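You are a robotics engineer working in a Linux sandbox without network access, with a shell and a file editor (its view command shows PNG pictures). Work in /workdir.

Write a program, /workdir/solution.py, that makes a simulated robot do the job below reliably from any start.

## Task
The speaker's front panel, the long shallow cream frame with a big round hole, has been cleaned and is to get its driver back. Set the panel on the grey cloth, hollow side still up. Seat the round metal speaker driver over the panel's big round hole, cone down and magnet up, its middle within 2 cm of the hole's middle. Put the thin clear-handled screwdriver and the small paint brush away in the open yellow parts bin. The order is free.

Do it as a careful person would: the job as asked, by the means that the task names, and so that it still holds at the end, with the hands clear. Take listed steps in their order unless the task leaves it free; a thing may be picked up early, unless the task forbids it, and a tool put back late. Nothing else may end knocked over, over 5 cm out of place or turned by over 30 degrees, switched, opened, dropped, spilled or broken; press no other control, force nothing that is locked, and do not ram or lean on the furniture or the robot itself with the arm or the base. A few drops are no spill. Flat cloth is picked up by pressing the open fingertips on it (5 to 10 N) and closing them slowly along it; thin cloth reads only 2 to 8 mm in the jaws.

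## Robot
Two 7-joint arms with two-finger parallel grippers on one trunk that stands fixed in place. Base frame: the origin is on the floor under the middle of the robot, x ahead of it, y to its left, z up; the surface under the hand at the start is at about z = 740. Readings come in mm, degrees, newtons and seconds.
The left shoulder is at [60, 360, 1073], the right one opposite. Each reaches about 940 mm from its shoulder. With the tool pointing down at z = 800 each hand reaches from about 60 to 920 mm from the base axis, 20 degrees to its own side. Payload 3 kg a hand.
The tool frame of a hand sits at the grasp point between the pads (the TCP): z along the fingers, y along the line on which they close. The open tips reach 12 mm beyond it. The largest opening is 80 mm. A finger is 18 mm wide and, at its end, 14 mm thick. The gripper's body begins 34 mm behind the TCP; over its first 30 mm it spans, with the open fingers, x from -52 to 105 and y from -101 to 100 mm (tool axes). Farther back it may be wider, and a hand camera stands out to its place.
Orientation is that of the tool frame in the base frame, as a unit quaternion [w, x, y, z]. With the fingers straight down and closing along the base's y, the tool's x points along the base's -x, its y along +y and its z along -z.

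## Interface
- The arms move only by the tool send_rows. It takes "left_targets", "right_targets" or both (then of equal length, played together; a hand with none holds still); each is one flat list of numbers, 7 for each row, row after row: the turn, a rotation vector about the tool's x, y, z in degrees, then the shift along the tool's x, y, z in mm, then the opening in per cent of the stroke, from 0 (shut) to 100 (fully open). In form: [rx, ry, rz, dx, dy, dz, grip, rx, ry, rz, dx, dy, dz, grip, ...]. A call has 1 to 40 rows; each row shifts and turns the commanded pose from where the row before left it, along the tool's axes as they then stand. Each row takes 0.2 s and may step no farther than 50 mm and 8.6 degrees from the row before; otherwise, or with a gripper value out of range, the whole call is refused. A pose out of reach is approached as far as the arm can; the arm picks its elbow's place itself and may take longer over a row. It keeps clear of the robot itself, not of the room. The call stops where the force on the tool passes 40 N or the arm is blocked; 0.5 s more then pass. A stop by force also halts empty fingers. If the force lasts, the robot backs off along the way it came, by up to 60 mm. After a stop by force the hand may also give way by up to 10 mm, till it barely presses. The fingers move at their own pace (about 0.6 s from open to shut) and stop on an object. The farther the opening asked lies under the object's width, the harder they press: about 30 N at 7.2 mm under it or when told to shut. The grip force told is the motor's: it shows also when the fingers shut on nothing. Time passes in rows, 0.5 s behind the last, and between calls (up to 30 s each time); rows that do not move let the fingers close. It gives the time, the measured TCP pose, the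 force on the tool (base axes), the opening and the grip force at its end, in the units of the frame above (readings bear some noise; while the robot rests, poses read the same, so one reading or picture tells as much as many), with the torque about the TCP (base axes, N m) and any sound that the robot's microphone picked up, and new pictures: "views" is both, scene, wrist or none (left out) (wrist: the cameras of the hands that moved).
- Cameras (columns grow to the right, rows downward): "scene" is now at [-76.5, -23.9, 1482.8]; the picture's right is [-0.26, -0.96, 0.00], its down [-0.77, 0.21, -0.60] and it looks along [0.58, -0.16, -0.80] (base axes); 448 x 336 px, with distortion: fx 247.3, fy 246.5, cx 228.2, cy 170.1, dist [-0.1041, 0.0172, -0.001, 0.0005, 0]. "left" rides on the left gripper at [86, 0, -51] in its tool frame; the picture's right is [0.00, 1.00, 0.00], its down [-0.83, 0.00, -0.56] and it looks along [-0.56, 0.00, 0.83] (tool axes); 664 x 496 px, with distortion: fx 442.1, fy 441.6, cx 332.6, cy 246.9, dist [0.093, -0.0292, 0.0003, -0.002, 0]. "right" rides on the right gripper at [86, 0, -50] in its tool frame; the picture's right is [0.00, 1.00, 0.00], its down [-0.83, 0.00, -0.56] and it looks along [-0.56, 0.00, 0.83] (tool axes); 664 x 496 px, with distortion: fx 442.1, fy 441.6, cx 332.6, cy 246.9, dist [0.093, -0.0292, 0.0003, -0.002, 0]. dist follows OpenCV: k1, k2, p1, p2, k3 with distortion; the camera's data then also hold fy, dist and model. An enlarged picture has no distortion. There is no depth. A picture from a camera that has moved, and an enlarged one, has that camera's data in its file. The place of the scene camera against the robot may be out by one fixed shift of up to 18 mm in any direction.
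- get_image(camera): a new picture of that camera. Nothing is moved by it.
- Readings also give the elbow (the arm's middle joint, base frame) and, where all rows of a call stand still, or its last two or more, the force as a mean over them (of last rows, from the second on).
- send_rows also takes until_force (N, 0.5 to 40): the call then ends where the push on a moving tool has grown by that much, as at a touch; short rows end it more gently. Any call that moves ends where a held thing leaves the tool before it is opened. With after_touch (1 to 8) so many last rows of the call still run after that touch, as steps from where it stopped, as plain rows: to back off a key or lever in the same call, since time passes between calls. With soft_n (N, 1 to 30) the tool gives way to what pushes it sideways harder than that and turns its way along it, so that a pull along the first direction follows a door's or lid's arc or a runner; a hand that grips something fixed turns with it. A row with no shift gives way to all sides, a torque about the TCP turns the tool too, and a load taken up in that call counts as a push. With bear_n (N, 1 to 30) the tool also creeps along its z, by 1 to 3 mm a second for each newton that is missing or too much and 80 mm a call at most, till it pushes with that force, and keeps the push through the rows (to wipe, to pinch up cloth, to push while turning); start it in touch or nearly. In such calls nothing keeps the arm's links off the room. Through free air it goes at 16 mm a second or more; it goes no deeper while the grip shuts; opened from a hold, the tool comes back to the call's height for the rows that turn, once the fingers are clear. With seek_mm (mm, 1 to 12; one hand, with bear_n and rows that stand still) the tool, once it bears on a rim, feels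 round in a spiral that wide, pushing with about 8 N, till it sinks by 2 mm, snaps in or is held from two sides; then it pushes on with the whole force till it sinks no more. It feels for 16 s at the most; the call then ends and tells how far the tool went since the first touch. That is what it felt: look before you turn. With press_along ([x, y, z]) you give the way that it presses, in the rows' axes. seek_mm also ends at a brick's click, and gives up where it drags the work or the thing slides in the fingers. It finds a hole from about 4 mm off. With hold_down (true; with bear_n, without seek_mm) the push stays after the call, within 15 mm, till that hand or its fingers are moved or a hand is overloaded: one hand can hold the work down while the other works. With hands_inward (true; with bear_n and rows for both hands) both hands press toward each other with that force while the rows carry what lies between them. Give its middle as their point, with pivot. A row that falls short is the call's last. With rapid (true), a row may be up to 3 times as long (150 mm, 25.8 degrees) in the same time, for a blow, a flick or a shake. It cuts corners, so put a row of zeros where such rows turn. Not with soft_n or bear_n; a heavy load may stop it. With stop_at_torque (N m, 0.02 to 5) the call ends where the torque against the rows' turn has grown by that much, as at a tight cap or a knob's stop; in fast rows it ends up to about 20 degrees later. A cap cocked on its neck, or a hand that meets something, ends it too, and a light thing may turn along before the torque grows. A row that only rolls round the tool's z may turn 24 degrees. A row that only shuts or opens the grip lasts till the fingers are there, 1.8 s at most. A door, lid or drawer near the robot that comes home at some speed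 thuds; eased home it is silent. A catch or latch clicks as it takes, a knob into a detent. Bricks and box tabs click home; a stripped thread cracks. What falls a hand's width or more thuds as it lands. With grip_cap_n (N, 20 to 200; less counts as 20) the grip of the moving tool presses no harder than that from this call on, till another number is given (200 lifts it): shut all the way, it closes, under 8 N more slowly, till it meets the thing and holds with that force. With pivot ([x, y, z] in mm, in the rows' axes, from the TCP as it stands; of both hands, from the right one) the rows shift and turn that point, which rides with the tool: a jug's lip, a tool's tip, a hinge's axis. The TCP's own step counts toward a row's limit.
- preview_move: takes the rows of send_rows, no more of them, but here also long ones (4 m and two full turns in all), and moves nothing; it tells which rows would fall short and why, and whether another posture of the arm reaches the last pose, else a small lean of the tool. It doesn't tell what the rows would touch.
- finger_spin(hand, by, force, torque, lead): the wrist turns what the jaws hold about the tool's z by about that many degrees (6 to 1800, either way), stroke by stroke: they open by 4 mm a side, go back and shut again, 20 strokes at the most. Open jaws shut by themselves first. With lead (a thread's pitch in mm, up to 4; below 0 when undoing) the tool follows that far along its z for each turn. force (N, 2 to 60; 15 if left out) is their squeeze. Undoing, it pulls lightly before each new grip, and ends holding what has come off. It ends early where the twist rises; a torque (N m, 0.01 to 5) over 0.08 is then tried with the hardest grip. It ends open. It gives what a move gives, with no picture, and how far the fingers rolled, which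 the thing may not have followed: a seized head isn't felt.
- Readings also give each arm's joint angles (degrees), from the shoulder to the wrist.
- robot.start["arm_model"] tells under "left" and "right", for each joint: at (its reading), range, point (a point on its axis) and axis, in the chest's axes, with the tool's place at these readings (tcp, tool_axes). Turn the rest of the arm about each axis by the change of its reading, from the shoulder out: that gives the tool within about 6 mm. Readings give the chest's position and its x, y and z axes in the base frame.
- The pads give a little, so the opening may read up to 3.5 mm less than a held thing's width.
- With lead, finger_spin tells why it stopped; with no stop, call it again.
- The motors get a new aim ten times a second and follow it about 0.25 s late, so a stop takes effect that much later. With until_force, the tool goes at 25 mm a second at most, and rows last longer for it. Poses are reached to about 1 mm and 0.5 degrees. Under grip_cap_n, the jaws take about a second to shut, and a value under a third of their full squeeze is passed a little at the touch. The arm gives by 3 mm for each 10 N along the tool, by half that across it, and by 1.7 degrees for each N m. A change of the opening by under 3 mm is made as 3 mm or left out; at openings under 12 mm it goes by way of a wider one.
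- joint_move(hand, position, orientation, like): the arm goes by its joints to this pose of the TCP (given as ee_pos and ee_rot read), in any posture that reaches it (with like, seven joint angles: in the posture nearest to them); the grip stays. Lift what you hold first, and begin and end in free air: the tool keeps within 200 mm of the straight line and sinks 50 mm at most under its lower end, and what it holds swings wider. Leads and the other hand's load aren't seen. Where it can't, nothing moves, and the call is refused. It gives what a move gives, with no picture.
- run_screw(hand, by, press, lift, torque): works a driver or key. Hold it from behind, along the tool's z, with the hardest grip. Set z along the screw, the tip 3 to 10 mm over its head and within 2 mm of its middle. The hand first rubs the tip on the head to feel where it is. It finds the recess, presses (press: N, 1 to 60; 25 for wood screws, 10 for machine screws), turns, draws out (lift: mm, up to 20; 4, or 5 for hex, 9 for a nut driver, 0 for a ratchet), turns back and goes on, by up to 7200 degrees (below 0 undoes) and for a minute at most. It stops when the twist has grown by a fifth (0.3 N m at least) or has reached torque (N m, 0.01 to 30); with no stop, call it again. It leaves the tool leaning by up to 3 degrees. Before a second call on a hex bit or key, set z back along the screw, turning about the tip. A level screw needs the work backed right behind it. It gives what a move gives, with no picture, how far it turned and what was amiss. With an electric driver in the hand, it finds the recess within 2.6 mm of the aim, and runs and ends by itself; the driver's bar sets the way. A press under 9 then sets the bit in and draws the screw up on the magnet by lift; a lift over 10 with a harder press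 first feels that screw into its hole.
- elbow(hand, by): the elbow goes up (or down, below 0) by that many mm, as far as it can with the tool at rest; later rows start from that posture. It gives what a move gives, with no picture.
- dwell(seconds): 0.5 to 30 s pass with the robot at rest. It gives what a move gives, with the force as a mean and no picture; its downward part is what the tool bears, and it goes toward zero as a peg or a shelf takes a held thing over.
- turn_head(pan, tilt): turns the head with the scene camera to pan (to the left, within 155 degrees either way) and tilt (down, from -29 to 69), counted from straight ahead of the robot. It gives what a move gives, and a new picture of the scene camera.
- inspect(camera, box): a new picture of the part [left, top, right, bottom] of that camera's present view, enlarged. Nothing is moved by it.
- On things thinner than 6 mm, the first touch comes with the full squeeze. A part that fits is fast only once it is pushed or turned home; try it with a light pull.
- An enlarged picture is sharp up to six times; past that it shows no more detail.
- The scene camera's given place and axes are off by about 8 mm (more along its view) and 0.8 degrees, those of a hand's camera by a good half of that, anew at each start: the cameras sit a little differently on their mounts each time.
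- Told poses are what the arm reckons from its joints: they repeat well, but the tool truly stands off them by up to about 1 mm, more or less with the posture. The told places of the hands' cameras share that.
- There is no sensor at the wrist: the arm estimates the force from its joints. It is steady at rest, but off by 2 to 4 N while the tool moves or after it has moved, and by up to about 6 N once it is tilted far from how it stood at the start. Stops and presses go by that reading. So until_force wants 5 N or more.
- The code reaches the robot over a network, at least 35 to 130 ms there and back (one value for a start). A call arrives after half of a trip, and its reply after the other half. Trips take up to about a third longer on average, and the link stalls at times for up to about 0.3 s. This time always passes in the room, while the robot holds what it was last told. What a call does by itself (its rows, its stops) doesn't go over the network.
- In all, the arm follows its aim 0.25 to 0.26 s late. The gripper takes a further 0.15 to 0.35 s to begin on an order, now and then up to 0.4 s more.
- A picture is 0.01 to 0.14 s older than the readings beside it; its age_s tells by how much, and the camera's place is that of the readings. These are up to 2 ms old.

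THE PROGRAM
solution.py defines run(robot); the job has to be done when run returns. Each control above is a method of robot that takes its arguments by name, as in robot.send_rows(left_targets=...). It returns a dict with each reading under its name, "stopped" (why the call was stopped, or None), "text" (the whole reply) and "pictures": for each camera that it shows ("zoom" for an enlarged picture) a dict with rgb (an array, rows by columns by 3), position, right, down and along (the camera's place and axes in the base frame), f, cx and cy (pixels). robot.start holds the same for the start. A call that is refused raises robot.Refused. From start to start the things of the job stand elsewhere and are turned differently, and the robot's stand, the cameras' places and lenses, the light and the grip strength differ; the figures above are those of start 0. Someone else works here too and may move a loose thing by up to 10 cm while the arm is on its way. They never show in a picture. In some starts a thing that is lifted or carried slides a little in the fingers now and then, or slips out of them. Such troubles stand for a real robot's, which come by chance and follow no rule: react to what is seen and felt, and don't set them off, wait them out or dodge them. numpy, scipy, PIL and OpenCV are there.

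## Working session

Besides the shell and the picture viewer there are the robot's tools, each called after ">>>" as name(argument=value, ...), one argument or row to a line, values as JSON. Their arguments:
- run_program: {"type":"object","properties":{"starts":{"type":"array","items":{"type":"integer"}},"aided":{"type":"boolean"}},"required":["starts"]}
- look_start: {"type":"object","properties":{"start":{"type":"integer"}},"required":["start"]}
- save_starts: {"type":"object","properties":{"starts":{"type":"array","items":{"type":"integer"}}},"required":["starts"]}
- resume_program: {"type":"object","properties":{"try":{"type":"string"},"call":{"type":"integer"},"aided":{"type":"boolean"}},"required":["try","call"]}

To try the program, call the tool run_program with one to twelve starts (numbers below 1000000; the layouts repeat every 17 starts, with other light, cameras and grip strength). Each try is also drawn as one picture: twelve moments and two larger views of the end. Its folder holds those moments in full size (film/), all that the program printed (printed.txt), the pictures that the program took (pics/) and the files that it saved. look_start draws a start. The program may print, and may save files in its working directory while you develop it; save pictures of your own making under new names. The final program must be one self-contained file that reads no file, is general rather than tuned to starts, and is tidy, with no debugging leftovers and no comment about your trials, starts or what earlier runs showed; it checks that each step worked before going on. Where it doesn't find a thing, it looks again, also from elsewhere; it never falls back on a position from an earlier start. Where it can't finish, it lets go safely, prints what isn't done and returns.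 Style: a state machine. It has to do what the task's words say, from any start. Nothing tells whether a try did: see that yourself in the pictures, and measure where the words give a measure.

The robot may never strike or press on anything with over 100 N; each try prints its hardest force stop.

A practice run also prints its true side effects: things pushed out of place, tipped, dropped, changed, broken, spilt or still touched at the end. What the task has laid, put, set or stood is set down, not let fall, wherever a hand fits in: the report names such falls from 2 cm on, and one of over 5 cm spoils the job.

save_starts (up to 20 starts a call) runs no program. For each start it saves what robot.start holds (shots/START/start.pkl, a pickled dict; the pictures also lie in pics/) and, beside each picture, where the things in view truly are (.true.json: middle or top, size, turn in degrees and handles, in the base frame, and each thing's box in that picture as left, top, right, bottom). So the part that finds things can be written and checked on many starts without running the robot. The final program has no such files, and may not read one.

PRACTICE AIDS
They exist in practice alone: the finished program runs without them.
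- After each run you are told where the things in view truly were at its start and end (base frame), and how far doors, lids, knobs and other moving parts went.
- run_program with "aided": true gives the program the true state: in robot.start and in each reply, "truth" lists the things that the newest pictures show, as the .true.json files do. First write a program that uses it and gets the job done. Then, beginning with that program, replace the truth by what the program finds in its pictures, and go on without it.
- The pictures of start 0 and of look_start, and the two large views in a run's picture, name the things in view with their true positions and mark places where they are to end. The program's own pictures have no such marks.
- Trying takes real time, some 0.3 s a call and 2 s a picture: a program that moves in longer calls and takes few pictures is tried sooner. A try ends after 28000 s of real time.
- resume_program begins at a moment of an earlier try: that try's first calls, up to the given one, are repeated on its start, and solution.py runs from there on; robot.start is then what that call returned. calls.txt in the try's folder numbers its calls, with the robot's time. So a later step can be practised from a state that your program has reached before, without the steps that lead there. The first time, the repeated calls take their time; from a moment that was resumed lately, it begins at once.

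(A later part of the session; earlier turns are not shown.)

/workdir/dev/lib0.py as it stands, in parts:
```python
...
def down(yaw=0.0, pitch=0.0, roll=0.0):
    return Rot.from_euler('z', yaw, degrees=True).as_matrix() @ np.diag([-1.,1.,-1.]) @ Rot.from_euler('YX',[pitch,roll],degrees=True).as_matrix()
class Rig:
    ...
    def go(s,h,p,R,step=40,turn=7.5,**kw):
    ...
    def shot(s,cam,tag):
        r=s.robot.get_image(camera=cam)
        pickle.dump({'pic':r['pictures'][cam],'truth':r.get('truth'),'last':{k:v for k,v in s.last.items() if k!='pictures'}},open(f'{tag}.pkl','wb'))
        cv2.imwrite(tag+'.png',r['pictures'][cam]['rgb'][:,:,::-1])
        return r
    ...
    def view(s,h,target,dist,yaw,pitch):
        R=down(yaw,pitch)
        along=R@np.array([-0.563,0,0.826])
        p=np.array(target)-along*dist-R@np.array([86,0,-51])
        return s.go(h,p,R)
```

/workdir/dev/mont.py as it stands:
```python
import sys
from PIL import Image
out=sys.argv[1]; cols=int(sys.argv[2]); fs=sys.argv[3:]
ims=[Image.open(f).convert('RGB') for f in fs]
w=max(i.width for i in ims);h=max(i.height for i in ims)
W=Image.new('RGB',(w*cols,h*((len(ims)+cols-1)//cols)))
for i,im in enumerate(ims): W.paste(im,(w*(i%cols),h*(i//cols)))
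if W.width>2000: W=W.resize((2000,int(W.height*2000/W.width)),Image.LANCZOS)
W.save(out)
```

>>> run_program(
  starts=[2],
  aided=true,
)

```text
start 2: the program ran to its end; ended at 49 s after 38 calls; force stops 1, the hardest at 40 N; side effects: clear tester screwdriver was let fall 3 cm into its place; small paint brush was let fall 4 cm into its place; picture: runs/005_start2/film.png
truly, at the start (base frame, mm): speaker front panel middle [375.0, -440.0, 773.0], turned -90.0 degrees; grey cleaning cloth middle [366.0, 41.0, 742.0], its own corners [[247.0, 188.0, 743.0], [238.0, -92.0, 741.0], [479.0, -103.0, 743.0], [487.0, 178.0, 743.0]], 100% lying open; speaker driver middle [353.0, -288.0, 764.0], turned 19.0 degrees; front panel driver seat top [383.0, -440.0, 752.0], turned -90.0 degrees; clear tester screwdriver middle [392.0, -153.0, 745.0], turned 140.0 degrees; yellow parts bin middle [647.0, 35.0, 802.0], turned -173.0 degrees; small paint brush middle [415.0, 231.0, 745.0], turned -3.0 degrees; yellow charger board middle [530.0, -415.0, 751.0], turned -153.0 degrees; small volume board middle [537.0, -515.0, 748.0], turned -177.0 degrees; maroon cover plate middle [585.0, -470.0, 746.0], turned -180.0 degrees; copper wire loop middle [527.0, -557.0, 742.0], turned -90.0 degrees; dusty relay board middle [510.0, -631.0, 753.0], turned -30.0 degrees; tan tone board middle [576.0, -395.0, 748.0], turned -137.0 degrees; brown board chip middle [572.0, -576.0, 741.0], turned -30.0 degrees; memory stick cap middle [530.0, -326.0, 746.0], turned -41.0 degrees; clear insulator plate middle [616.0, -581.0, 741.0], turned -43.0 degrees
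truly, at the end (base frame, mm): speaker front panel middle [375.0, -440.0, 773.0], turned -90.0 degrees; grey cleaning cloth middle [371.0, 32.0, 742.0], its own corners [[247.0, 176.0, 743.0], [247.0, -105.0, 742.0], [486.0, -109.0, 743.0], [488.0, 172.0, 743.0]], 100% lying open; speaker driver middle [353.0, -288.0, 764.0], turned 19.0 degrees; front panel driver seat top [383.0, -440.0, 752.0], turned -90.0 degrees; clear tester screwdriver middle [669.0, 67.0, 749.0], turned 152.0 degrees; yellow parts bin middle [653.0, 32.0, 802.0], turned -173.0 degrees; small paint brush middle [624.0, 19.0, 749.0], turned -78.0 degrees; yellow speaker cabinet middle [694.0, -218.0, 797.0], turned -84.0 degrees; driver screw middle [491.0, -129.0, 742.0], turned 173.0 degrees; driver screw middle [491.0, -144.0, 742.0], turned 48.0 degrees; driver screw middle [471.0, -126.0, 742.0], turned -77.0 degrees; driver screw middle [474.0, -158.0, 742.0], turned 103.0 degrees; black memory stick middle [545.0, -310.0, 746.0], turned -41.0 degrees; yellow charger board middle [530.0, -415.0, 751.0], turned -153.0 degrees; small volume board middle [537.0, -515.0, 748.0], turned -177.0 degrees; maroon cover plate middle [585.0, -470.0, 746.0], turned -180.0 degrees
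truly, parts that move: multimeter range dial turns from 0 (shut) to 338 (open) degrees: 0 at the start, 0 to 0 on the way, 0 at the end; tall subwoofer bass knob turns from 0 (shut) to 270 (open) degrees: 0 at the start, 0 to 0 on the way, 0 at the end
4.3, 113.5, 16.0, 74.6, -0.1] t 28.3
go left [482.9 227.4 745. ] err [ 0.1 -0.3  9.3] 0.2 stopped in row 8 (left hand): the force on the tool changed by as much as was asked; the commanded pose now lies on the row's line, as far along as the tool got F [-1.4, -1.6, 1.0] w 35.6 q [27.5, 40.3, -13.4, 112.4, 16.7, 72.4, -0.6] t 30.5
go left [483.  227.1 755.3] err [-0.1  0.   0.1] 0.4 None F [-0.8, -2.0, -0.2] w 35.6 q [27.3, 40.1, -13.3, 112.4, 16.9, 72.5, -1.1] t 31.3
grip left 0 16.7 23.9 [-1.0, -1.8, -0.1] 32.5
   TRUE br1 {'name': 'small paint brush', 'centre': [415.0, 231.0, 745.0], 'size': [170.0, 28.0, 10.0], 'yaw': -4.0, 'tilt': 0, 'foot_top_z': [740.0, 751.0]}
go left [482.9 227.4 800. ] err [-0.4  0.1  0.3] 0.2 None F [-1.4, -1.2, -1.6] w 16.7 q [27.9, 34.1, -14.1, 114.5, 15.1, 76.0, 0.6] t 34.1
   TRUE br2 {'name': 'small paint brush', 'centre': [415.0, 231.0, 790.0], 'size': [170.0, 28.0, 10.0], 'yaw': -4.0, 'tilt': 1, 'foot_top_z': [784.0, 796.0]}
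go left [482.9 227.4 900. ] err [ 0.5  0.2 -0.3] 0.2 None F [-1.4, -2.7, -1.3] w 16.7 q [28.2, 22.7, -15.1, 114.9, 11.8, 86.4, 3.6] t 35.8
   TRUE br2b {'name': 'small paint brush', 'centre': [416.0, 231.0, 889.0], 'size': [170.0, 28.0, 10.0], 'yaw': -4.0, 'tilt': 1, 'foot_top_z': [884.0, 895.0]}
go left [653.7 -19.6 900. ] err [-9.6 12.5 -0.3] 3.8 None F [0.1, 0.7, -2.1] w 16.7 q [42.4, 75.9, -7.0, 22.7, -21.3, 114.4, -43.8] t 39.6
go left [653.7 -19.6 900. ] err [-0.5 -0.8  0.1] 0.3 None F [-1.1, -0.4, 0.3] w 16.7 q [26.8, 38.4, 7.2, 88.6, -5.9, 53.5, -46.8] t 42.2
   TRUE br3 {'name': 'small paint brush', 'centre': [649.0, 22.0, 847.0], 'size': [170.0, 28.0, 10.0], 'yaw': -84.0, 'tilt': 43, 'foot_top_z': [784.0, 909.0]}
go left [653.7 -19.6 820. ] err [ 0.2 -0.5  9.7] 0.3 stopped in row 17 (left hand): the force on the tool changed by as much as was asked; the commanded pose now lies on the row's line, as far along as the tool got F [-0.4, -0.1, 0.0] w 16.7 q [26.7, 44.9, 7.1, 88.6, -6.6, 46.8, -46.6] t 46.3
   TRUE br4 {'name': 'small paint brush', 'centre': [648.0, 31.0, 789.0], 'size': [170.0, 28.0, 10.0], 'yaw': -83.0, 'tilt': 29, 'foot_top_z': [743.0, 834.0]}
grip left 40 31.6 0.0 [-0.3, -0.8, 0.1] 47.6
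go left [653.7 -19.6 950. ] err [-0.4 -0.3 -0.8] 0.4 None F [-0.2, -0.9, -0.9] w 31.6 q [25.6, 34.6, 8.7, 87.3, -5.6, 58.6, -47.6] t 48.9
   TRUE br5 {'name': 'small paint brush', 'centre': [624.0, 19.0, 749.0], 'size': [170.0, 28.0, 10.0], 'yaw': -78.0, 'tilt': 5, 'foot_top_z': [743.0, 756.0]}
```

```bash
cd /workdir/runs/005_start2; cut -c1-280 printed.txt | head -28;  python3 ../../dev/mont.py /workdir/pics/a.png 4 sd0.png sd1.png sd3.png sd4.png sd5.png br0.png br1.png br3.png br4.png br5.png
```

```text
go left [ 427.4 -110.9  900. ] err [0.4 0.4 0.3] 0.3 None F [-2.2, -1.2, -1.4] w 36.0 q [34.8, 24.2, 8.4, 115.9, 53.1, 52.6, 54.3] t 2.4
   TRUE sd0 {'name': 'clear tester screwdriver', 'centre': [392.0, -153.0, 745.0], 'size': [12.0, 10.0, 135.0], 'yaw': 140.0, 'tilt': 93, 'foot_top_z': [736.0, 753.0]}
go left [ 427.4 -110.9  770. ] err [ 0.5 -0.1  0.1] 0.5 None F [-1.9, -3.1, 0.2] w 36.0 q [35.2, 40.6, 9.0, 110.8, 59.3, 44.8, 42.4] t 3.8
go left [ 427.4 -110.9  745. ] err [ 0.6 -0.  11.8] 0.3 stopped in row 5 (left hand): the force on the tool changed by as much as was asked; the commanded pose now lies on the row's line, as far along as the tool got F [-2.2, -2.8, 1.9] w 36.0 q [35.1, 42.5, 9.2, 109.8, 59.4, 44.
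go left [ 428.  -110.9  757.8] err [-1.1  0.2 -0.9] 0.4 None F [-2.5, -2.2, 0.5] w 35.6 q [35.4, 42.2, 9.1, 110.2, 59.5, 43.7, 42.2] t 6.2
grip left 0 10.5 23.7 [-3.0, -2.0, 0.5] 7.6
   TRUE sd1 {'name': 'clear tester screwdriver', 'centre': [391.0, -153.0, 745.0], 'size': [12.0, 10.0, 135.0], 'yaw': 140.0, 'tilt': 93, 'foot_top_z': [736.0, 754.0]}
go left [ 427.4 -110.9  800. ] err [-0.3 -0.1  0.2] 0.0 None F [-2.5, -1.5, -0.1] w 10.5 q [35.2, 36.5, 8.9, 112.7, 57.9, 46.2, 45.2] t 9.3
   TRUE sd2 {'name': 'clear tester screwdriver', 'centre': [391.0, -154.0, 789.0], 'size': [12.0, 10.0, 135.0], 'yaw': 139.0, 'tilt': 93, 'foot_top_z': [780.0, 797.0]}
go left [ 427.4 -110.9  900. ] err [ 0.  -0.4  0.3] 0.0 None F [-2.7, -1.8, -0.2] w 10.5 q [34.9, 24.2, 8.3, 116.1, 53.6, 52.4, 53.7] t 11.0
   TRUE sd2b {'name': 'clear tester screwdriver', 'centre': [391.0, -154.0, 889.0], 'size': [12.0, 10.0, 135.0], 'yaw': 139.0, 'tilt': 93, 'foot_top_z': [880.0, 897.0]}
go left [641.5  79.7 900. ] err [ 0.4 -0.2  0.1] 0.2 None F [-2.1, -0.7, 0.6] w 10.2 q [21.1, 26.1, -1.0, 113.8, 69.1, 40.8, 62.1] t 14.1
go left [641.5  79.7 900. ] err [ 0.1  0.1 -0.6] 0.1 None F [-1.0, -0.3, -0.1] w 10.2 q [49.3, 32.3, -25.5, 102.5, 11.9, 51.2, 116.3] t 16.6
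   TRUE sd3 {'name': 'clear tester screwdriver', 'centre': [645.0, 52.0, 850.0], 'size': [12.0, 10.0, 135.0], 'yaw': -167.0, 'tilt': 141, 'foot_top_z': [794.0, 906.0]}
go left [641.5  79.7 820. ] err [ 0.9  0.1 10.8] 0.4 stopped in row 16 (left hand): the force on the tool changed by as much as was asked; the commanded pose now lies on the row's line, as far along as the tool got F [0.5, -1.4, -0.5] w 9.9 q [50.4, 40.2, -26.3, 102.1, 18.2, 45.2
   TRUE sd4 {'name': 'clear tester screwdriver', 'centre': [648.0, 45.0, 788.0], 'size': [12.0, 10.0, 135.0], 'yaw': -162.0, 'tilt': 131, 'foot_top_z': [740.0, 837.0]}
grip left 40 31.9 0.1 [-0.1, -0.7, -0.9] 21.8
go left [641.5  79.7 950. ] err [ 0.8 -0.6 -0.3] 0.3 None F [-0.3, -1.1, -0.3] w 31.9 q [53.6, 29.0, -30.7, 100.7, 11.9, 57.1, 116.1] t 23.0
   TRUE sd5 {'name': 'clear tester screwdriver', 'centre': [662.0, 70.0, 749.0], 'size': [12.0, 10.0, 135.0], 'yaw': 156.0, 'tilt': 90, 'foot_top_z': [741.0, 757.0]}
go left [482.9 227.4 900. ] err [-1.1 -0.   0.7] 0.5 None F [-0.8, -1.7, 0.3] w 35.6 q [28.0, 22.6, -14.9, 114.9, 12.0, 86.7, 3.4] t 26.7
   TRUE br0 {'name': 'small paint brush', 'centre': [415.0, 231.0, 745.0], 'size': [170.0, 28.0, 10.0], 'yaw': -3.0, 'tilt': 0, 'foot_top_z': [740.0, 750.0]}
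go left [482.9 227.4 770. ] err [ 1.1  0.6 11.7] 0.2 stopped in row 4 (left hand): the force on the tool passed its limit at 40 N (the readings are from after the stop); the commanded pose is now the measured one F [-3.5, -1.7, -0.1] w 35.6 q [28.1, 36.8, -14.3, 113.5, 16.0, 74.6
go left [482.9 227.4 745. ] err [ 0.1 -0.3  9.3] 0.2 stopped in row 8 (left hand): the force on the tool changed by as much as was asked; the commanded pose now lies on the row's line, as far along as the tool got F [-1.4, -1.6, 1.0] w 35.6 q [27.5, 40.3, -13.4, 112.4, 16.7, 72.4
go left [483.  227.1 755.3] err [-0.1  0.   0.1] 0.4 None F [-0.8, -2.0, -0.2] w 35.6 q [27.3, 40.1, -13.3, 112.4, 16.9, 72.5, -1.1] t 31.3
grip left 0 16.7 23.9 [-1.0, -1.8, -0.1] 32.5
   TRUE br1 {'name': 'small paint brush', 'centre': [415.0, 231.0, 745.0], 'size': [170.0, 28.0, 10.0], 'yaw': -4.0, 'tilt': 0, 'foot_top_z': [740.0, 751.0]}
go left [482.9 227.4 800. ] err [-0.4  0.1  0.3] 0.2 None F [-1.4, -1.2, -1.6] w 16.7 q [27.9, 34.1, -14.1, 114.5, 15.1, 76.0, 0.6] t 34.1
   TRUE br2 {'name': 'small paint brush', 'centre': [415.0, 231.0, 790.0], 'size': [170.0, 28.0, 10.0], 'yaw': -4.0, 'tilt': 1, 'foot_top_z': [784.0, 796.0]}
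```

View /workdir/pics/a.png

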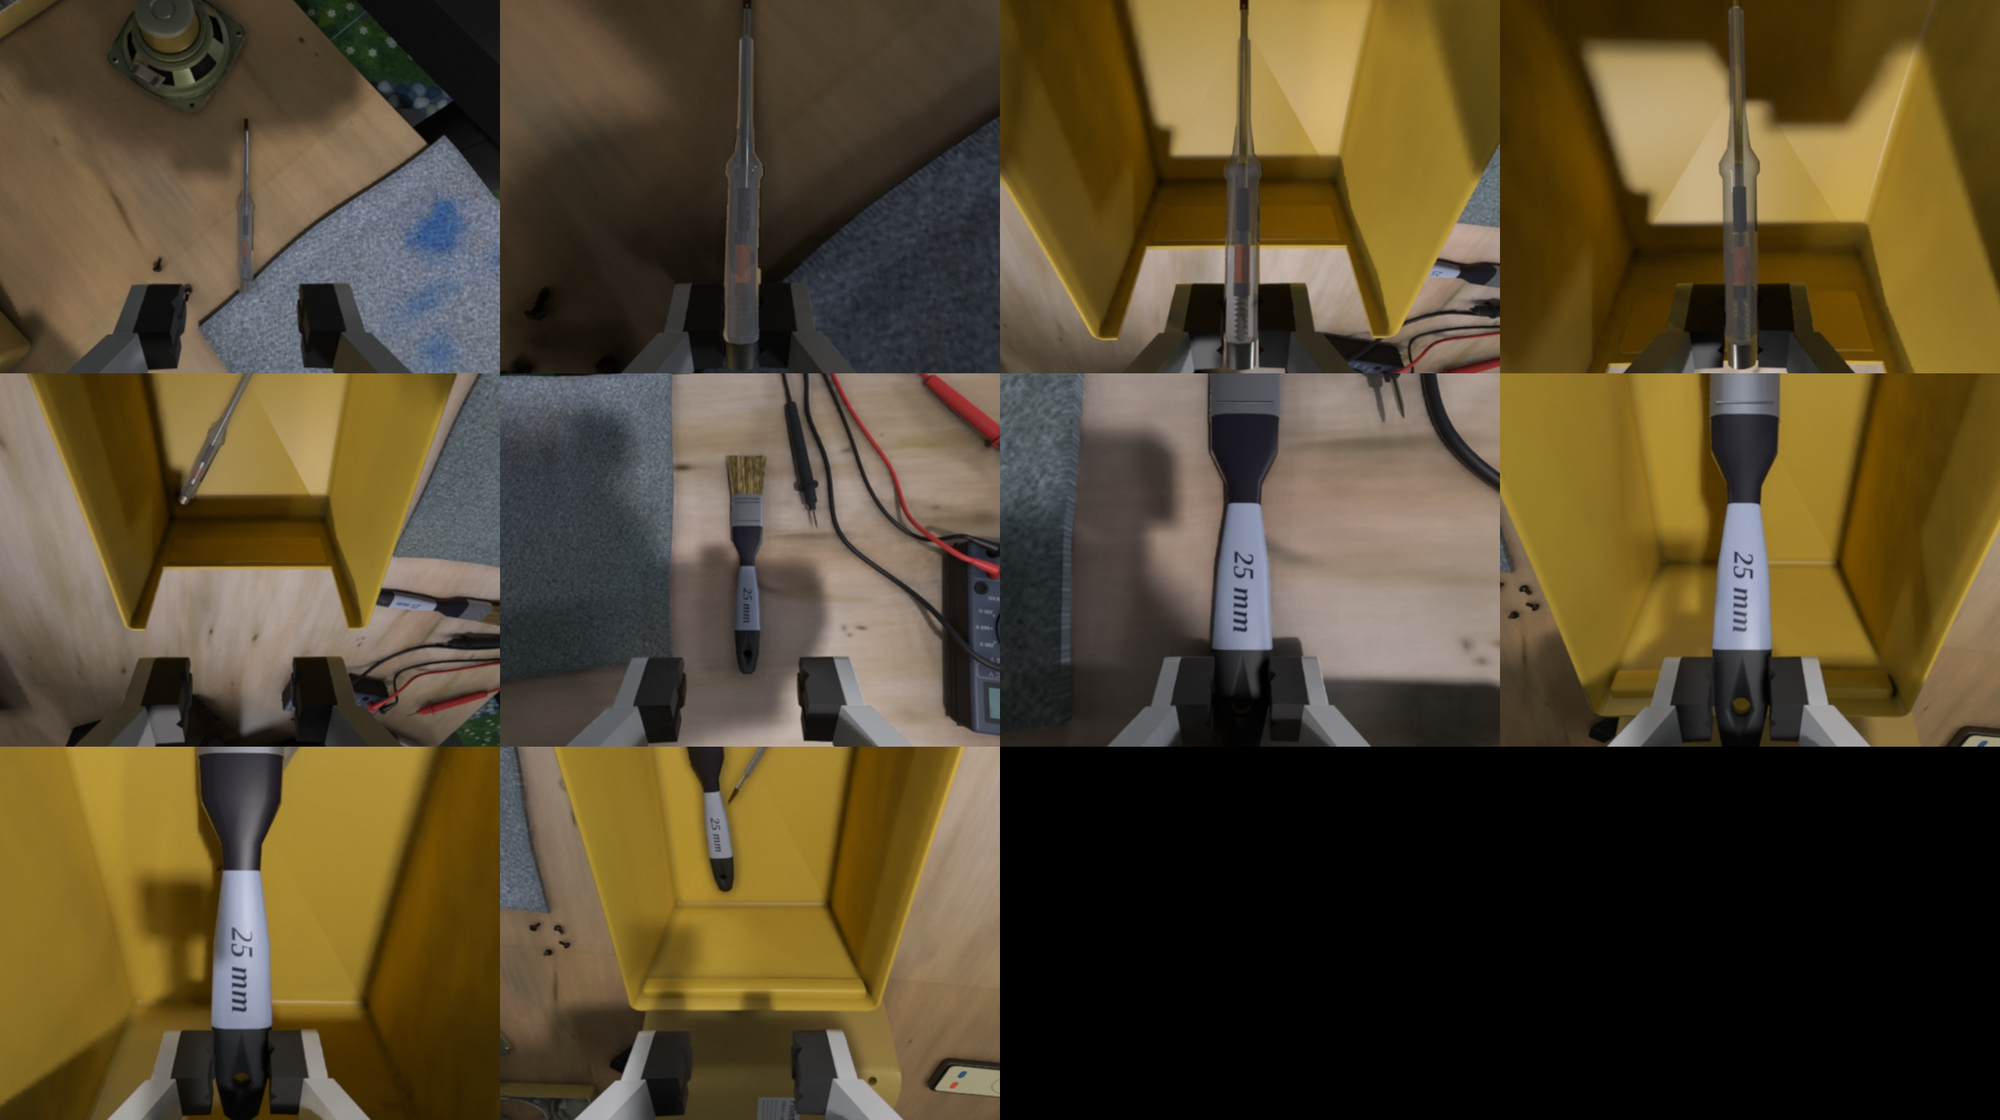

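```bash
cd /workdir; cat > dev/ex5.py <<'E'
def run(robot):
    g=Rig(robot)
    n=[0]
    def v(h,t,d,yaw,pitch,tag):
        g.view(h,t,d,yaw,pitch); g.shot(h,f'{h[0]}_{tag}_{n[0]:02d}'); n[0]+=1
    T={t['name']:t for t in robot.start['truth']}
    c=T['grey cleaning cloth']['centre']; b=T['yellow parts bin']['centre']; p=T['speaker front panel']['centre']; d=T['speaker driver']['centre']; br=T['small paint brush']['centre']; s=T['clear tester screwdriver']['centre']
    g.go('right',[450,-450,1100],down())
    for yaw,pitch in [(0,34),(-70,20),(-140,5),(50,5)]: v('left',[c[0]+60,c[1],740],380,yaw,pitch,'cal')
    for yaw,pitch,dist in [(0,34,380),(0,10,340),(-80,10,340),(-170,20,360),(70,-10,340),(0,-25,340)]: v('left',b,dist,yaw,pitch,'bin')
    for yaw,pitch,dist in [(0,25,200),(-60,5,200)]: v('left',br,dist,yaw,pitch,'brush')
    for yaw,pitch,dist in [(-40,34,170),(-40,0,170)]: v('left',s,dist,yaw,pitch,'sd')
    g.go('left',[450,400,1100],down())
    for yaw,pitch in [(0,34),(70,20),(140,5),(-50,5)]: v('right',[d[0]+60,d[1],740],380,yaw,pitch,'cal')
    for yaw,pitch,dist in [(90,34,240),(90,0,240),(0,34,280),(0,10,260),(170,20,260)]: v('right',p,dist,yaw,pitch,'panel')
    for yaw,pitch,dist in [(90,34,190),(90,-10,190),(0,20,190)]: v('right',d,dist,yaw,pitch,'driver')
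E
cat dev/lib0.py dev/ex5.py > solution.py
```

```text
(no output)
```

>>> run_program(
  starts=[6],
  aided=true,
)

```text
start 6: the program ran to its end; ended at 58 s after 54 calls; force stops 0; side effects: none; picture: runs/006_start6/film.png
truly, at the start (base frame, mm): speaker front panel middle [337.0, -409.0, 773.0], turned 84.0 degrees; grey cleaning cloth middle [366.0, 91.0, 742.0], its own corners [[247.0, 238.0, 743.0], [238.0, -42.0, 741.0], [479.0, -53.0, 743.0], [487.0, 228.0, 743.0]], 100% lying open; speaker driver middle [359.0, -239.0, 764.0], turned 7.0 degrees; front panel driver seat top [329.0, -408.0, 752.0], turned 84.0 degrees; clear tester screwdriver middle [392.0, -103.0, 745.0], turned 140.0 degrees; yellow parts bin middle [648.0, 146.0, 802.0], turned 97.0 degrees; small paint brush middle [715.0, 357.0, 745.0], turned 114.0 degrees; memory stick cap middle [530.0, -276.0, 746.0], turned -41.0 degrees; yellow charger board middle [530.0, -365.0, 751.0], turned -153.0 degrees; black memory stick middle [545.0, -260.0, 746.0], turned -41.0 degrees; tan tone board middle [576.0, -345.0, 748.0], turned -137.0 degrees; yellow speaker cabinet middle [694.0, -168.0, 797.0], turned -84.0 degrees; maroon cover plate middle [585.0, -420.0, 746.0], turned -180.0 degrees; brown amplifier board middle [654.0, -362.0, 746.0], turned -122.0 degrees; small volume board middle [537.0, -465.0, 748.0], turned -177.0 degrees; driver screw middle [474.0, -108.0, 742.0], turned 103.0 degrees
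truly, at the end (base frame, mm): speaker front panel middle [337.0, -409.0, 773.0], turned 84.0 degrees; grey cleaning cloth middle [366.0, 91.0, 742.0], its own corners [[247.0, 238.0, 743.0], [238.0, -42.0, 741.0], [479.0, -53.0, 743.0], [487.0, 228.0, 743.0]], 100% lying open; speaker driver middle [359.0, -239.0, 764.0], turned 7.0 degrees; front panel driver seat top [329.0, -408.0, 752.0], turned 84.0 degrees; clear tester screwdriver middle [392.0, -103.0, 745.0], turned 140.0 degrees; yellow parts bin middle [648.0, 146.0, 802.0], turned 97.0 degrees; small paint brush middle [715.0, 357.0, 745.0], turned 114.0 degrees; driver screw middle [471.0, -76.0, 742.0], turned -77.0 degrees; yellow speaker cabinet middle [694.0, -168.0, 797.0], turned -84.0 degrees; small volume board middle [537.0, -465.0, 748.0], turned -177.0 degrees; dusty relay board middle [510.0, -581.0, 753.0], turned -30.0 degrees; grey wire tangle middle [593.0, -585.0, 747.0], turned -159.0 degrees
34.3 -334.1  155.4] 86.1 None F [-0.2, -0.8, -0.6] w 80.0 q [156.3, -81.6, -77.2, 94.9, -86.9, 108.2, -208.6] t 26.3
go left [706.7 371.3 861.1] err [-101.8 -348.4  154. ] 140.3 None F [-0.2, -0.9, -0.6] w 80.0 q [156.3, -81.6, -77.2, 94.9, -86.9, 108.2, -208.6] t 27.1
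go left [ 424.1 -130.   824.6] err [180.8 152.9 190.5] 125.1 None F [-0.2, -0.8, -0.5] w 80.0 q [156.3, -81.6, -77.2, 94.9, -86.9, 108.2, -208.6] t 28.0
go left [384.6 -96.8 834.4] err [220.3 119.7 180.7] 120.1 None F [-0.3, -0.8, -0.5] w 80.0 q [156.3, -81.6, -77.2, 94.9, -86.9, 108.2, -208.6] t 28.8
go left [ 450.  400. 1100.] err [ 153.7 -376.   -84.9] 80.3 None F [-0.1, -0.3, -2.2] w 80.0 q [156.8, -84.6, -74.9, 95.2, -89.6, 110.8, -208.4] t 29.6
go right [ 459.9 -239.  1029.5] err [-0.3 -1.4 -0.1] 0.2 None F [-0.1, 0.7, 0.7] w 80.0 q [6.4, 0.9, 6.7, 121.8, 7.2, 90.5, 10.9] t 32.2
go right [ 408.6 -267.5 1030.8] err [0.4 1.  0.3] 0.3 None F [0.1, 1.3, -0.2] w 80.0 q [13.5, -22.1, 8.2, 146.3, -12.8, 69.7, -43.3] t 35.5
go right [ 499.1 -306.2 1013. ] err [ 0.1 -0.   0.2] 0.4 None F [-0.4, 1.0, -0.2] w 80.0 q [21.3, -15.7, -13.3, 145.5, -9.7, 46.8, -125.0] t 38.2
go right [ 351.8 -158.9 1013. ] err [ 12.  -11.8  -0.5] 15.0 None F [0.4, 0.6, -0.8] w 80.0 q [114.1, -98.8, -65.3, 150.0, -69.8, 105.7, -208.9] t 43.4
go right [ 337.  -367.4  922.5] err [ 25.3 196.4  89.8] 155.8 None F [0.6, 0.1, -0.9] w 80.0 q [114.0, -98.8, -65.3, 150.2, -69.7, 105.6, -208.8] t 44.2
go right [ 337.  -458.1  920.2] err [ 24.2 287.6  92.2] 154.6 None F [0.0, 0.3, -0.3] w 80.0 q [114.3, -98.3, -65.2, 150.0, -69.5, 105.8, -209.0] t 45.0
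go right [ 378.4 -409.   962.5] err [-17.  238.5  49.9] 70.2 None F [0.3, 0.5, -0.3] w 80.0 q [114.3, -98.4, -65.2, 150.0, -69.5, 105.8, -209.0] t 45.8
go right [ 306.  -409.   944.8] err [ 54.6 238.6  67.8] 64.7 None F [0.5, 0.7, -0.2] w 80.0 q [114.3, -98.4, -65.1, 150.2, -69.4, 105.8, -208.9] t 46.7
go right [ 337.7 -409.1  947.5] err [ 11.9 123.7  34.2] 65.6 None F [-0.8, 1.3, -0.9] w 80.0 q [66.3, -83.8, -63.8, 170.9, -68.2, 76.3, -176.9] t 49.1
go right [ 359.  -197.1  863.6] err [ -9.2 -82.9 111.4] 136.5 None F [-0.5, 0.6, -0.7] w 80.0 q [60.7, -71.6, -58.6, 173.2, -65.3, 63.9, -169.8] t 50.4
go right [ 359.  -278.   864.7] err [ 0.8 -0.1 -0.2] 0.1 None F [-0.4, 2.4, 0.7] w 80.0 q [69.0, -29.3, -75.2, 170.5, -46.2, 25.8, -50.6] t 55.0
go right [ 375.5 -239.   870.7] err [-1.   0.6  0.6] 0.4 None F [-0.1, 0.4, 0.2] w 80.0 q [81.3, -6.9, -63.9, 154.6, -0.1, 47.5, 18.2] t 58.2
```

```bash
cd /workdir; cat > dev/kin_test.py <<'E'
import numpy as np, pickle, re, time
from scipy.spatial.transform import Rotation as Rot
d=pickle.load(open('shots/3/start.pkl','rb'))
def skew(a): return np.array([[0,-a[2],a[1]],[a[2],0,-a[0]],[-a[1],a[0],0]])
class K:
    def __init__(s,start,h):
        m=start['arm_model'][h]; A=np.array(start['chest axes']).T; o=np.array(start['chest position'])
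        s.q0=np.array(m['at']); s.rng=np.array(m['range']); s.pt=np.array(m['point'])@A.T+o; ax=np.array(m['axis'])@A.T; s.ax=ax/np.linalg.norm(ax,axis=1)[:,None]
        s.tcp=A@np.array(m['tcp'])+o; s.R=A@np.array(m['tool_axes']).T
        s.S=[skew(a) for a in s.ax]
    def fk(s,q):
        R=np.eye(3);t=np.zeros(3);P=[];Z=[]
        for i,a in enumerate(np.radians(q-s.q0)):
            P.append(R@s.pt[i]+t);Z.append(R@s.ax[i])
            R=R@(np.eye(3)+np.sin(a)*s.S[i]+(1-np.cos(a))*s.S[i]@s.S[i]); t=P[-1]-R@s.pt[i]
        p=R@s.tcp+t;P=np.array(P);Z=np.array(Z)
        return p,R@s.R,P,Z
    def step(s,q,p,R):
        for _ in range(4):
            p0,R0,P,Z=s.fk(q)
            e=np.r_[(p-p0)/1000,Rot.from_matrix(R@R0.T).as_rotvec()]
            J=np.vstack([np.cross(Z,p0-P).T/1000,Z.T])
            q=q+np.degrees(J.T@np.linalg.solve(J@J.T+1e-5*np.eye(6),e))
        return q
def down(yaw=0.0, pitch=0.0, roll=0.0):
    return Rot.from_euler('z', yaw, degrees=True).as_matrix() @ np.diag([-1.,1.,-1.]) @ Rot.from_euler('YX',[pitch,roll],degrees=True).as_matrix()
k=K(d,'left'); q=k.q0.copy(); prev=np.r_[d['left_ee_pos'],0,0]
for w in [(500,-44,900,50,0),(500,-44,770,50,0),(500,-44,920,50,0),(773,136,920,-93,0),(773,136,850,-93,0),(773,136,950,-93,0),(713,365,950,-64,0),(713,365,753,-64,0),(713,365,857,-64,0),(773,136,920,-93,0),(773,136,950,-93,0),(500,400,1100,0,0)]:
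    w=np.array(w,float)
    for t in np.linspace(0,1,21)[1:]:
        x=prev+(w-prev)*t; q=k.step(q,x[:3],down(x[3],x[4]))
    prev=w; print(w,q.round(1))
d=pickle.load(open('shots/2/start.pkl','rb'))
k=K(d,'left'); q=k.q0.copy(); prev=np.r_[d['left_ee_pos'],0,0]
for w in [(427.4,-110.9,900,50,43),(427.4,-110.9,770,50,43),(427.4,-110.9,900,50,43),(641.5,79.7,900,97,43),(641.5,79.7,900,97,-5)]:
    w=np.array(w,float)
    for t in np.linspace(0,1,21)[1:]:
        x=prev+(w-prev)*t; q=k.step(q,x[:3],down(x[3],x[4]))
    prev=w; print(w,q.round(1))
E
python3 dev/kin_test.py; grep "^go left" runs/003_start3/printed.txt | sed 's/err.* q / q /' | head -22;  grep "^go left" runs/005_start2/printed.txt | sed 's/err.* q / q /' | head -8
```

```text
[500. -44. 900.  50.   0.] [ 24.   22.5  19.2 116.7 -10.7  42.5  99.8]
[500. -44. 770.  50.   0.] [ 28.   38.   13.8 114.6 -17.4  29.4 104.3]
[500. -44. 920.  50.   0.] [ 23.4  20.4  19.9 116.3  -9.7  44.8  99.1]
[773. 136. 920. -93.   0.] [ -5.2  50.6  33.9  72.2 -28.3  65.4 -62.4]
[773. 136. 850. -93.   0.] [ -4.2  56.1  31.8  72.9 -30.5  59.4 -61.4]
[773. 136. 950. -93.   0.] [ -5.3  48.7  34.7  71.  -27.4  68.3 -62.9]
[713. 365. 950. -64.   0.] [-28.3  29.   31.7 101.5 -18.2  54.6 -53.2]
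[713. 365. 753. -64.   0.] [-21.7  49.1  22.5  99.5 -28.6  37.2 -47. ]
[713. 365. 857. -64.   0.] [-25.6  37.5  27.8 102.8 -23.5  45.5 -50. ]
[773. 136. 920. -93.   0.] [ -5.1  50.6  33.9  72.2 -28.3  65.4 -62.4]
[773. 136. 950. -93.   0.] [ -5.3  48.7  34.6  71.  -27.3  68.3 -63. ]
[ 500.  400. 1100.    0.    0.] [-33.9 -22.   26.2 135.   10.5  65.3 -13.8]
[ 427.4 -110.9  900.    50.    43. ] [ 34.3  24.2   8.9 116.1  53.2  52.3  53.9]
[ 427.4 -110.9  770.    50.    43. ] [ 34.1  40.7  10.2 111.   58.1  44.2  43.3]
[ 427.4 -110.9  900.    50.    43. ] [ 34.3  24.2   8.9 116.1  53.2  52.3  53.9]
[641.5  79.7 900.   97.   43. ] [ 21.3  26.   -1.3 113.9  69.6  41.   61.6]
[641.5  79.7 900.   97.   -5. ] [ 48.6  32.1 -24.7 102.4  11.1  51.3 116.8]
go left [500. -44. 900.]  q [24.3, 22.5, 18.9, 116.5, -10.9, 42.7, 100.0] t 2.4
go left [500. -44. 770.]  q [28.8, 38.1, 13.1, 114.3, -16.6, 29.3, 103.6] t 3.8
go left [500. -44. 745.]  q [29.4, 40.2, 12.2, 113.7, -17.0, 27.7, 103.8] t 5.5
go left [500.7 -43.2 753.6]  q [29.3, 40.1, 12.2, 113.8, -17.0, 27.7, 103.8] t 6.2
go left [500. -44. 920.]  q [25.7, 20.1, 17.6, 116.5, -8.5, 44.6, 98.3] t 9.4
go left [773. 136. 920.]  q [-4.2, 49.8, 32.0, 72.6, -26.4, 64.6, -62.9] t 14.1
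go left [773. 136. 850.]  q [-2.7, 55.1, 29.4, 73.3, -28.5, 58.7, -62.2] t 15.1
go left [773. 136. 820.]  q [-2.5, 57.0, 28.9, 72.8, -28.7, 57.1, -62.3] t 16.9
go left [773.  136.2 835. ]  q [-2.1, 56.9, 28.8, 72.0, -28.6, 58.6, -62.3] t 17.7
go left [773. 136. 950.]  q [-3.6, 47.6, 31.5, 71.4, -24.5, 67.5, -64.3] t 20.4
go left [713. 365. 950.]  q [-25.4, 28.3, 28.5, 101.4, -16.2, 54.4, -54.3] t 23.0
go left [713. 365. 753.]  q [-19.1, 48.3, 19.5, 99.7, -25.0, 36.0, -49.3] t 26.4
go left [713. 365. 920.]  q [-22.3, 36.5, 23.9, 103.0, -20.0, 44.8, -52.1] t 29.3
go left [773. 136. 920.]  q [-2.4, 49.3, 29.5, 72.3, -24.3, 64.6, -64.0] t 31.6
go left [773. 136. 838.]  q [-0.9, 56.1, 26.8, 72.3, -26.2, 57.6, -63.2] t 33.2
go left [773. 136. 950.]  q [-2.3, 46.7, 29.2, 72.0, -22.7, 66.7, -64.7] t 35.7
go left [ 500.  400. 1100.]  q [-26.3, -21.0, 19.4, 135.0, 7.4, 64.9, -11.3] t 38.9
go left [ 427.4 -110.9  900. ]  q [34.8, 24.2, 8.4, 115.9, 53.1, 52.6, 54.3] t 2.4
go left [ 427.4 -110.9  770. ]  q [35.2, 40.6, 9.0, 110.8, 59.3, 44.8, 42.4] t 3.8
go left [ 427.4 -110.9  745. ]  q [35.1, 42.5, 9.2, 109.8, 59.4, 44.3, 41.7] t 5.4
go left [ 428.  -110.9  757.8]  q [35.4, 42.2, 9.1, 110.2, 59.5, 43.7, 42.2] t 6.2
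go left [ 427.4 -110.9  800. ]  q [35.2, 36.5, 8.9, 112.7, 57.9, 46.2, 45.2] t 9.3
go left [ 427.4 -110.9  900. ]  q [34.9, 24.2, 8.3, 116.1, 53.6, 52.4, 53.7] t 11.0
go left [641.5  79.7 900. ]  q [21.1, 26.1, -1.0, 113.8, 69.1, 40.8, 62.1] t 14.1
go left [641.5  79.7 900. ]  q [49.3, 32.3, -25.5, 102.5, 11.9, 51.2, 116.3] t 16.6
```

```bash
mkdir -p /workdir/src && cd /workdir && cat > src/00_head.py <<'E'
"""Puts the screwdriver and the brush in the bin, the panel on the cloth and the driver in the panel.

Lengths are in mm and angles in degrees. A hand pose is (x, y, z, yaw, pitch, roll): with all
three angles at zero the fingers point down and the hand's camera is on the robot's side, and
a positive pitch raises the camera. A place on the bench is (x, y, heading).
"""
import itertools

import cv2
import numpy as np
from scipy import ndimage
from scipy.optimize import least_squares
from scipy.spatial import cKDTree
from scipy.spatial.transform import Rotation

E
cat > src/10_geom.py <<'E'

# ---------------------------------------------------------------- geometry

FINGERS_DOWN = np.diag([-1.0, 1.0, -1.0])


class Setback(Exception):
    """A step did not work out; the state machine decides how to go on."""


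def wrap(angle, period=360.0):
    return (angle + period / 2) % period - period / 2


def unit(heading):
    return np.array([np.cos(np.radians(heading)), np.sin(np.radians(heading))])


def heading_of(vector):
    return np.degrees(np.arctan2(vector[1], vector[0]))


def turn_z(heading):
    c, s = unit(heading)
    return np.array([[c, -s, 0], [s, c, 0], [0, 0, 1]])


def axes_of(pose):
    """The tool's axes, as columns, in a hand pose."""
    (cp, sp), (cr, sr) = unit(pose[4]), unit(pose[5])
    lean = np.array([[cp, sp * sr, sp * cr], [0, cr, -sr], [-sp, cp * sr, cp * cr]])
    return turn_z(pose[3]) @ lean @ FINGERS_DOWN


def pose_of(position, axes):
    return np.r_[position, Rotation.from_matrix(axes @ FINGERS_DOWN).as_euler("ZYX", degrees=True)]


def raised(pose, by):
    return pose + [0, 0, by, 0, 0, 0]


def at_height(pose, z):
    return raised(pose, z - pose[2])


def placed(points, place, z=0.0):
    """Points of a thing in the base frame, when the thing stands at a place at height z."""
    return np.asarray(points, float) @ turn_z(place[2]).T + [place[0], place[1], z]


def seen_from(points, place, z=0.0):
    """The inverse of placed."""
    return (np.asarray(points, float) - [place[0], place[1], z]) @ turn_z(place[2])


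def between(start, end, step, turn):
    """Evenly spaced poses after start, up to and with end."""
    change = end - start
    count = int(max(1, np.ceil(np.linalg.norm(change[:3]) / step), np.ceil(np.abs(change[3:]).sum() / turn)))
    return [start + change * k / count for k in range(1, count + 1)]

E
cat > src/20_cam.py <<'E'

# ---------------------------------------------------------------- pictures

class View:
    """A picture together with the camera that took it."""

    def __init__(self, picture, position=None, axes=None, fingers=False):
        self.rgb = np.ascontiguousarray(picture["rgb"])
        self.position = np.array(picture["position"], float) if position is None else position
        self.axes = told_axes(picture) if axes is None else axes
        self.focal = np.array([picture["f"], picture.get("fy", picture["f"])], float)
        self.centre = np.array([picture["cx"], picture["cy"]], float) - 0.5
        self.dist = np.array(picture.get("dist", np.zeros(5)), float)
        self.usable = np.ones(self.rgb.shape[:2], np.uint8)

    def project(self, points):
        """Pixels of points; those behind the camera or far out of its view get (-1, -1)."""
        local = (np.asarray(points, float) - self.position) @ self.axes
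        depth = np.maximum(local[..., 2], 1e-6)
        x, y = local[..., 0] / depth, local[..., 1] / depth
        r2 = x * x + y * y
        k1, k2, p1, p2, k3 = self.dist
        gain = 1 + r2 * (k1 + r2 * (k2 + r2 * k3))
        bent = np.stack([x * gain + 2 * p1 * x * y + p2 * (r2 + 2 * x * x),
                         y * gain + 2 * p2 * x * y + p1 * (r2 + 2 * y * y)], -1)
        return np.where((r2 < 2.5)[..., None], bent * self.focal + self.centre, -1.0)

    def rays(self, pixels):
        """Directions of pixels in the camera's own axes."""
        matrix = np.array([[self.focal[0], 0, self.centre[0]], [0, self.focal[1], self.centre[1]], [0, 0, 1]])
        flat = cv2.undistortPoints(np.asarray(pixels, float).reshape(-1, 1, 2), matrix, self.dist)[:, 0]
        rays = np.c_[flat, np.ones(len(flat))]
        return rays / np.linalg.norm(rays, axis=1)[:, None]

    def on_plane(self, pixels, z):
        rays = self.rays(pixels) @ self.axes.T
        return self.position + rays * ((z - self.position[2]) / rays[:, 2:])


def told_axes(picture):
    return Rotation.from_matrix(np.array([picture["right"], picture["down"], picture["along"]], float).T).as_matrix()

E
cat > src/30_arm.py <<'E'

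# ---------------------------------------------------------------- arms

class Arm:
    """One arm: a model of its joints, and moves along straight lines between hand poses."""

    def __init__(self, rig, name):
        self.rig, self.name = rig, name
        start = rig.robot.start
        model = start["arm_model"][name]
        chest, origin = np.array(start["chest axes"]).T, np.array(start["chest position"])
        self.rest = np.array(model["at"])
        self.limits = np.array(model["range"])
        self.pivots = np.array(model["point"]) @ chest.T + origin
        axes = np.array(model["axis"]) @ chest.T
        self.hinges = axes / np.linalg.norm(axes, axis=1)[:, None]
        self.cross = np.cross(np.eye(3)[None], self.hinges[:, None])
        self.cross2 = self.cross @ self.cross
        self.tcp = chest @ np.array(model["tcp"]) + origin
        self.tool = chest @ np.array(model["tool_axes"]).T
        self.shoulder = self.pivots[0]
        self.opening = self.width
        self.aim = None
        told = start["pictures"][name]
        position, axes = self.frame
        self.mount = axes.T @ (told["position"] - position), axes.T @ told_axes(told)

    def reading(self, what):
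        return np.array(self.rig.last[f"{self.name}_{what}"], float)

    @property
    def width(self):
        return float(self.reading("width"))

    @property
    def frame(self):
        return self.reading("ee_pos"), Rotation.from_quat(np.roll(self.reading("ee_rot"), -1)).as_matrix()

    @property
    def pose(self):
        return pose_of(*self.frame)

    def chain(self, joints):
        """The tool's position and axes, and each joint's point and axis, at these joint angles."""
        angles = np.radians(joints - self.rest)[:, None, None]
        turns = np.eye(3) + np.sin(angles) * self.cross + (1 - np.cos(angles)) * self.cross2
        turn, shift, points, hinges = np.eye(3), np.zeros(3), np.empty((7, 3)), np.empty((7, 3))
        for i in range(7):
            points[i], hinges[i] = turn @ self.pivots[i] + shift, turn @ self.hinges[i]
            turn = turn @ turns[i]
            shift = points[i] - turn @ self.pivots[i]
        return turn @ self.tcp + shift, turn @ self.tool, points, hinges

    def follow(self, joints, pose):
        """The joint angles after the least change that reaches a nearby pose, or None."""
        goal = axes_of(pose)
        for _ in range(8):
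            position, axes, points, hinges = self.chain(joints)
            twist = goal @ axes.T
            twist = twist - twist.T
            error = np.r_[(pose[:3] - position) / 1000, twist[2, 1] / 2, twist[0, 2] / 2, twist[1, 0] / 2]
            if np.abs(error).max() < 1e-3:
                return joints
            jacobian = np.vstack([np.cross(hinges, position - points).T / 1000, hinges.T])
            step = jacobian.T @ np.linalg.solve(jacobian @ jacobian.T + 1e-5 * np.eye(6), error)
            joints = joints + np.degrees(step)
        return None

    def slack(self, joints):
        """Degrees left before a joint's stop or the stretched elbow."""
        return min((joints - self.limits[:, 0]).min(), (self.limits[:, 1] - joints).min(), joints[3] - 32)

    def trace(self, poses, start=None, joints=None):
        """Predicts a path: gives its least slack and the joint angles at each pose, or None."""
        start = self.pose if start is None else start
        joints = self.reading("joint angles") if joints is None else joints
        slack, allowed, passed = np.inf, min(3.0, self.slack(joints) - 2), []
        for pose in poses:
            for point in between(start, pose, 70, 20):
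                joints = self.follow(joints, point)
                if joints is None or self.slack(joints) < allowed:
                    return None
                slack = min(slack, self.slack(joints))
            passed.append(joints)
            start = pose
        return slack, passed

    def route(self, poses, start=None, joints=None):
        """Winds the yaw of a path the way that suits the wrist: gives slack, poses and joints, or None."""
        start = self.pose if start is None else start
        best = None
        short = wrap(poses[0][3] - start[3])
        for spin in (short, short - np.copysign(360, short)):
            wound = [pose + [0, 0, 0, start[3] + spin - poses[0][3], 0, 0] for pose in poses]
            traced = self.trace(wound, start, joints)
            if traced and (best is None or traced[0] > best[0]):
                best = traced[0], wound, traced[1]
            if best and best[0] > 10:
                break
        return best

    def send(self, rows, **options):
        self.rig.last = self.rig.robot.send_rows(
            **{f"{self.name}_targets": [float(value) for row in rows for value in row]}, **options)
        return self.rig.last["stopped"]

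    def move(self, *poses, step=40.0, turn=7.5, **options):
        """Runs through poses, whose yaw counts on from the present one; gives why it stopped, or None."""
        start = self.pose
        if self.aim is not None:
            start = np.r_[self.aim[:3], start[3] + wrap(self.aim[3] - start[3]), self.aim[4:]]
        rows = []
        for pose in poses:
            for point in between(start, pose, step, turn):
                axes = axes_of(start)
                rows.append([*Rotation.from_matrix(axes.T @ axes_of(point)).as_rotvec(degrees=True),
                             *axes.T @ (point[:3] - start[:3]), self.opening / 0.8])
                start = point
        self.aim = None
        for first in range(0, len(rows), 40):
            stopped = self.send(rows[first:first + 40], **options)
            if stopped:
                return stopped
        if not self.is_at(start, 4, 2):
            return "the arm fell short"
        self.aim = start
        return None

    def is_at(self, pose, mm, degrees):
        position, axes = self.frame
        return (np.linalg.norm(position - pose[:3]) < mm
                and np.degrees(Rotation.from_matrix(axes.T @ axes_of(pose)).magnitude()) < degrees)

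    def grip(self, opening):
        self.opening = opening
        self.send([[0, 0, 0, 0, 0, 0, opening / 0.8]])

    def camera_pose(self, target, distance, yaw, pitch):
        """The hand pose that has a target in the middle of the picture."""
        axes = axes_of([0, 0, 0, yaw, pitch, 0])
        position = np.array(target) - axes @ (self.mount[0] + distance * self.mount[1][:, 2])
        return np.r_[position, yaw, pitch, 0]

E
cat > dev/devlib.py <<'E'
import pickle
class Rig0:
    def __init__(s,robot):
        s.robot=robot; s.last=robot.start
        s.arms={h:Arm(s,h) for h in ('left','right')}
        s.n=0
    def go(s,h,*poses,**kw):
        a=s.arms[h]; r=a.route([np.array(p,float) for p in poses])
        if r is None: print('NO ROUTE',h,poses); return False
        st=a.move(*r[1],**kw)
        print('go',h,r[1][-1].round(1),'err',(a.pose-r[1][-1]).round(1),st,'dq',(a.reading('joint angles')-r[2][-1]).round(0),'slack',round(r[0]),'F',a.reading('force'),'w',a.width)
        return st is None
    def shot(s,cam,tag):
        r=s.robot.get_image(camera=cam)
        pickle.dump({'pic':r['pictures'][cam],'truth':r.get('truth'),'frame':s.arms[cam].frame if cam in s.arms else None,'width':s.arms[cam].width if cam in s.arms else None},open(f'{tag}.pkl','wb'))
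        cv2.imwrite(tag+'.png',r['pictures'][cam]['rgb'][:,:,::-1])
        return r
E
cat > dev/ex5.py <<'E'
def run(robot):
    g=Rig0(robot)
    n=[0]
    def v(h,t,d,yaw,pitch,tag):
        if g.go(h,g.arms[h].camera_pose(t,d,yaw,pitch)):
            g.shot(h,f'{h[0]}_{tag}_{n[0]:02d}')
        n[0]+=1
    T={t['name']:t for t in robot.start['truth']}
    c=T['grey cleaning cloth']['centre']; b=T['yellow parts bin']['centre']; p=T['speaker front panel']['centre']; d=T['speaker driver']['centre']; br=T['small paint brush']['centre']; s=T['clear tester screwdriver']['centre']
    g.go('right',[450,-450,1100,0,0,0])
    for yaw,pitch in [(0,34),(-70,20),(-140,5),(50,5)]: v('left',[c[0]+60,c[1],740],380,yaw,pitch,'cal')
    for yaw,pitch,dist in [(0,34,380),(0,10,340),(-80,10,340),(-170,20,360),(70,-10,340),(0,-25,340)]: v('left',b,dist,yaw,pitch,'bin')
    for yaw,pitch,dist in [(0,25,260),(-60,5,260)]: v('left',br,dist,yaw,pitch,'brush')
    g.go('left',[500,200,1000,0,0,0])
    for yaw,pitch,dist in [(-40,34,170),(-40,0,170)]: v('left',s,dist,yaw,pitch,'sd')
    g.go('left',[450,400,1100,0,0,0])
    for yaw,pitch in [(0,34),(70,20),(140,5),(-50,5)]: v('right',[d[0]+60,d[1],740],380,yaw,pitch,'cal')
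    for yaw,pitch,dist in [(90,34,240),(90,0,240),(0,34,280),(0,10,260),(170,20,260)]: v('right',p,dist,yaw,pitch,'panel')
    for yaw,pitch,dist in [(90,34,190),(90,-10,190),(0,20,190)]: v('right',d,dist,yaw,pitch,'driver')
E
cat src/[0-3]*.py dev/devlib.py dev/ex5.py > solution.py; python3 -c "
import solution as S, numpy as np
from scipy.spatial.transform import Rotation as R
p=np.array([1,2,3,40,20,10.]); print(S.pose_of(p[:3],S.axes_of(p)))
import pickle
class Rb: start=pickle.load(open('shots/6/start.pkl','rb'))
g=S.Rig0(Rb); a=g.arms['left']; print(a.pose,a.mount)
import time; t=time.time(); print(a.route([np.array([500,0,900,170,10,0.])]), time.time()-t)
"
```

```text
[ 1.  2.  3. 40. 20. 10.]
[5.82200000e+02 1.61800000e+02 1.12930000e+03 1.14591521e-01
 0.00000000e+00 0.00000000e+00] (array([ 86.501027  ,  -0.42699897, -50.4       ]), array([[-8.06751475e-04, -8.28371212e-01, -5.60178976e-01],
       [ 9.99999259e-01, -1.57665673e-04, -1.20701633e-03],
       [ 9.11536586e-04, -5.60179535e-01,  8.28370725e-01]]))
(np.float64(44.961924915271226), [array([ 500.,    0.,  900., -190.,   10.,    0.])], [array([  19.56225397,   16.02436139,   19.61234171,  129.03807508,
        -21.27879208,   28.57128086, -133.83950117])]) 0.0041425228118896484
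```

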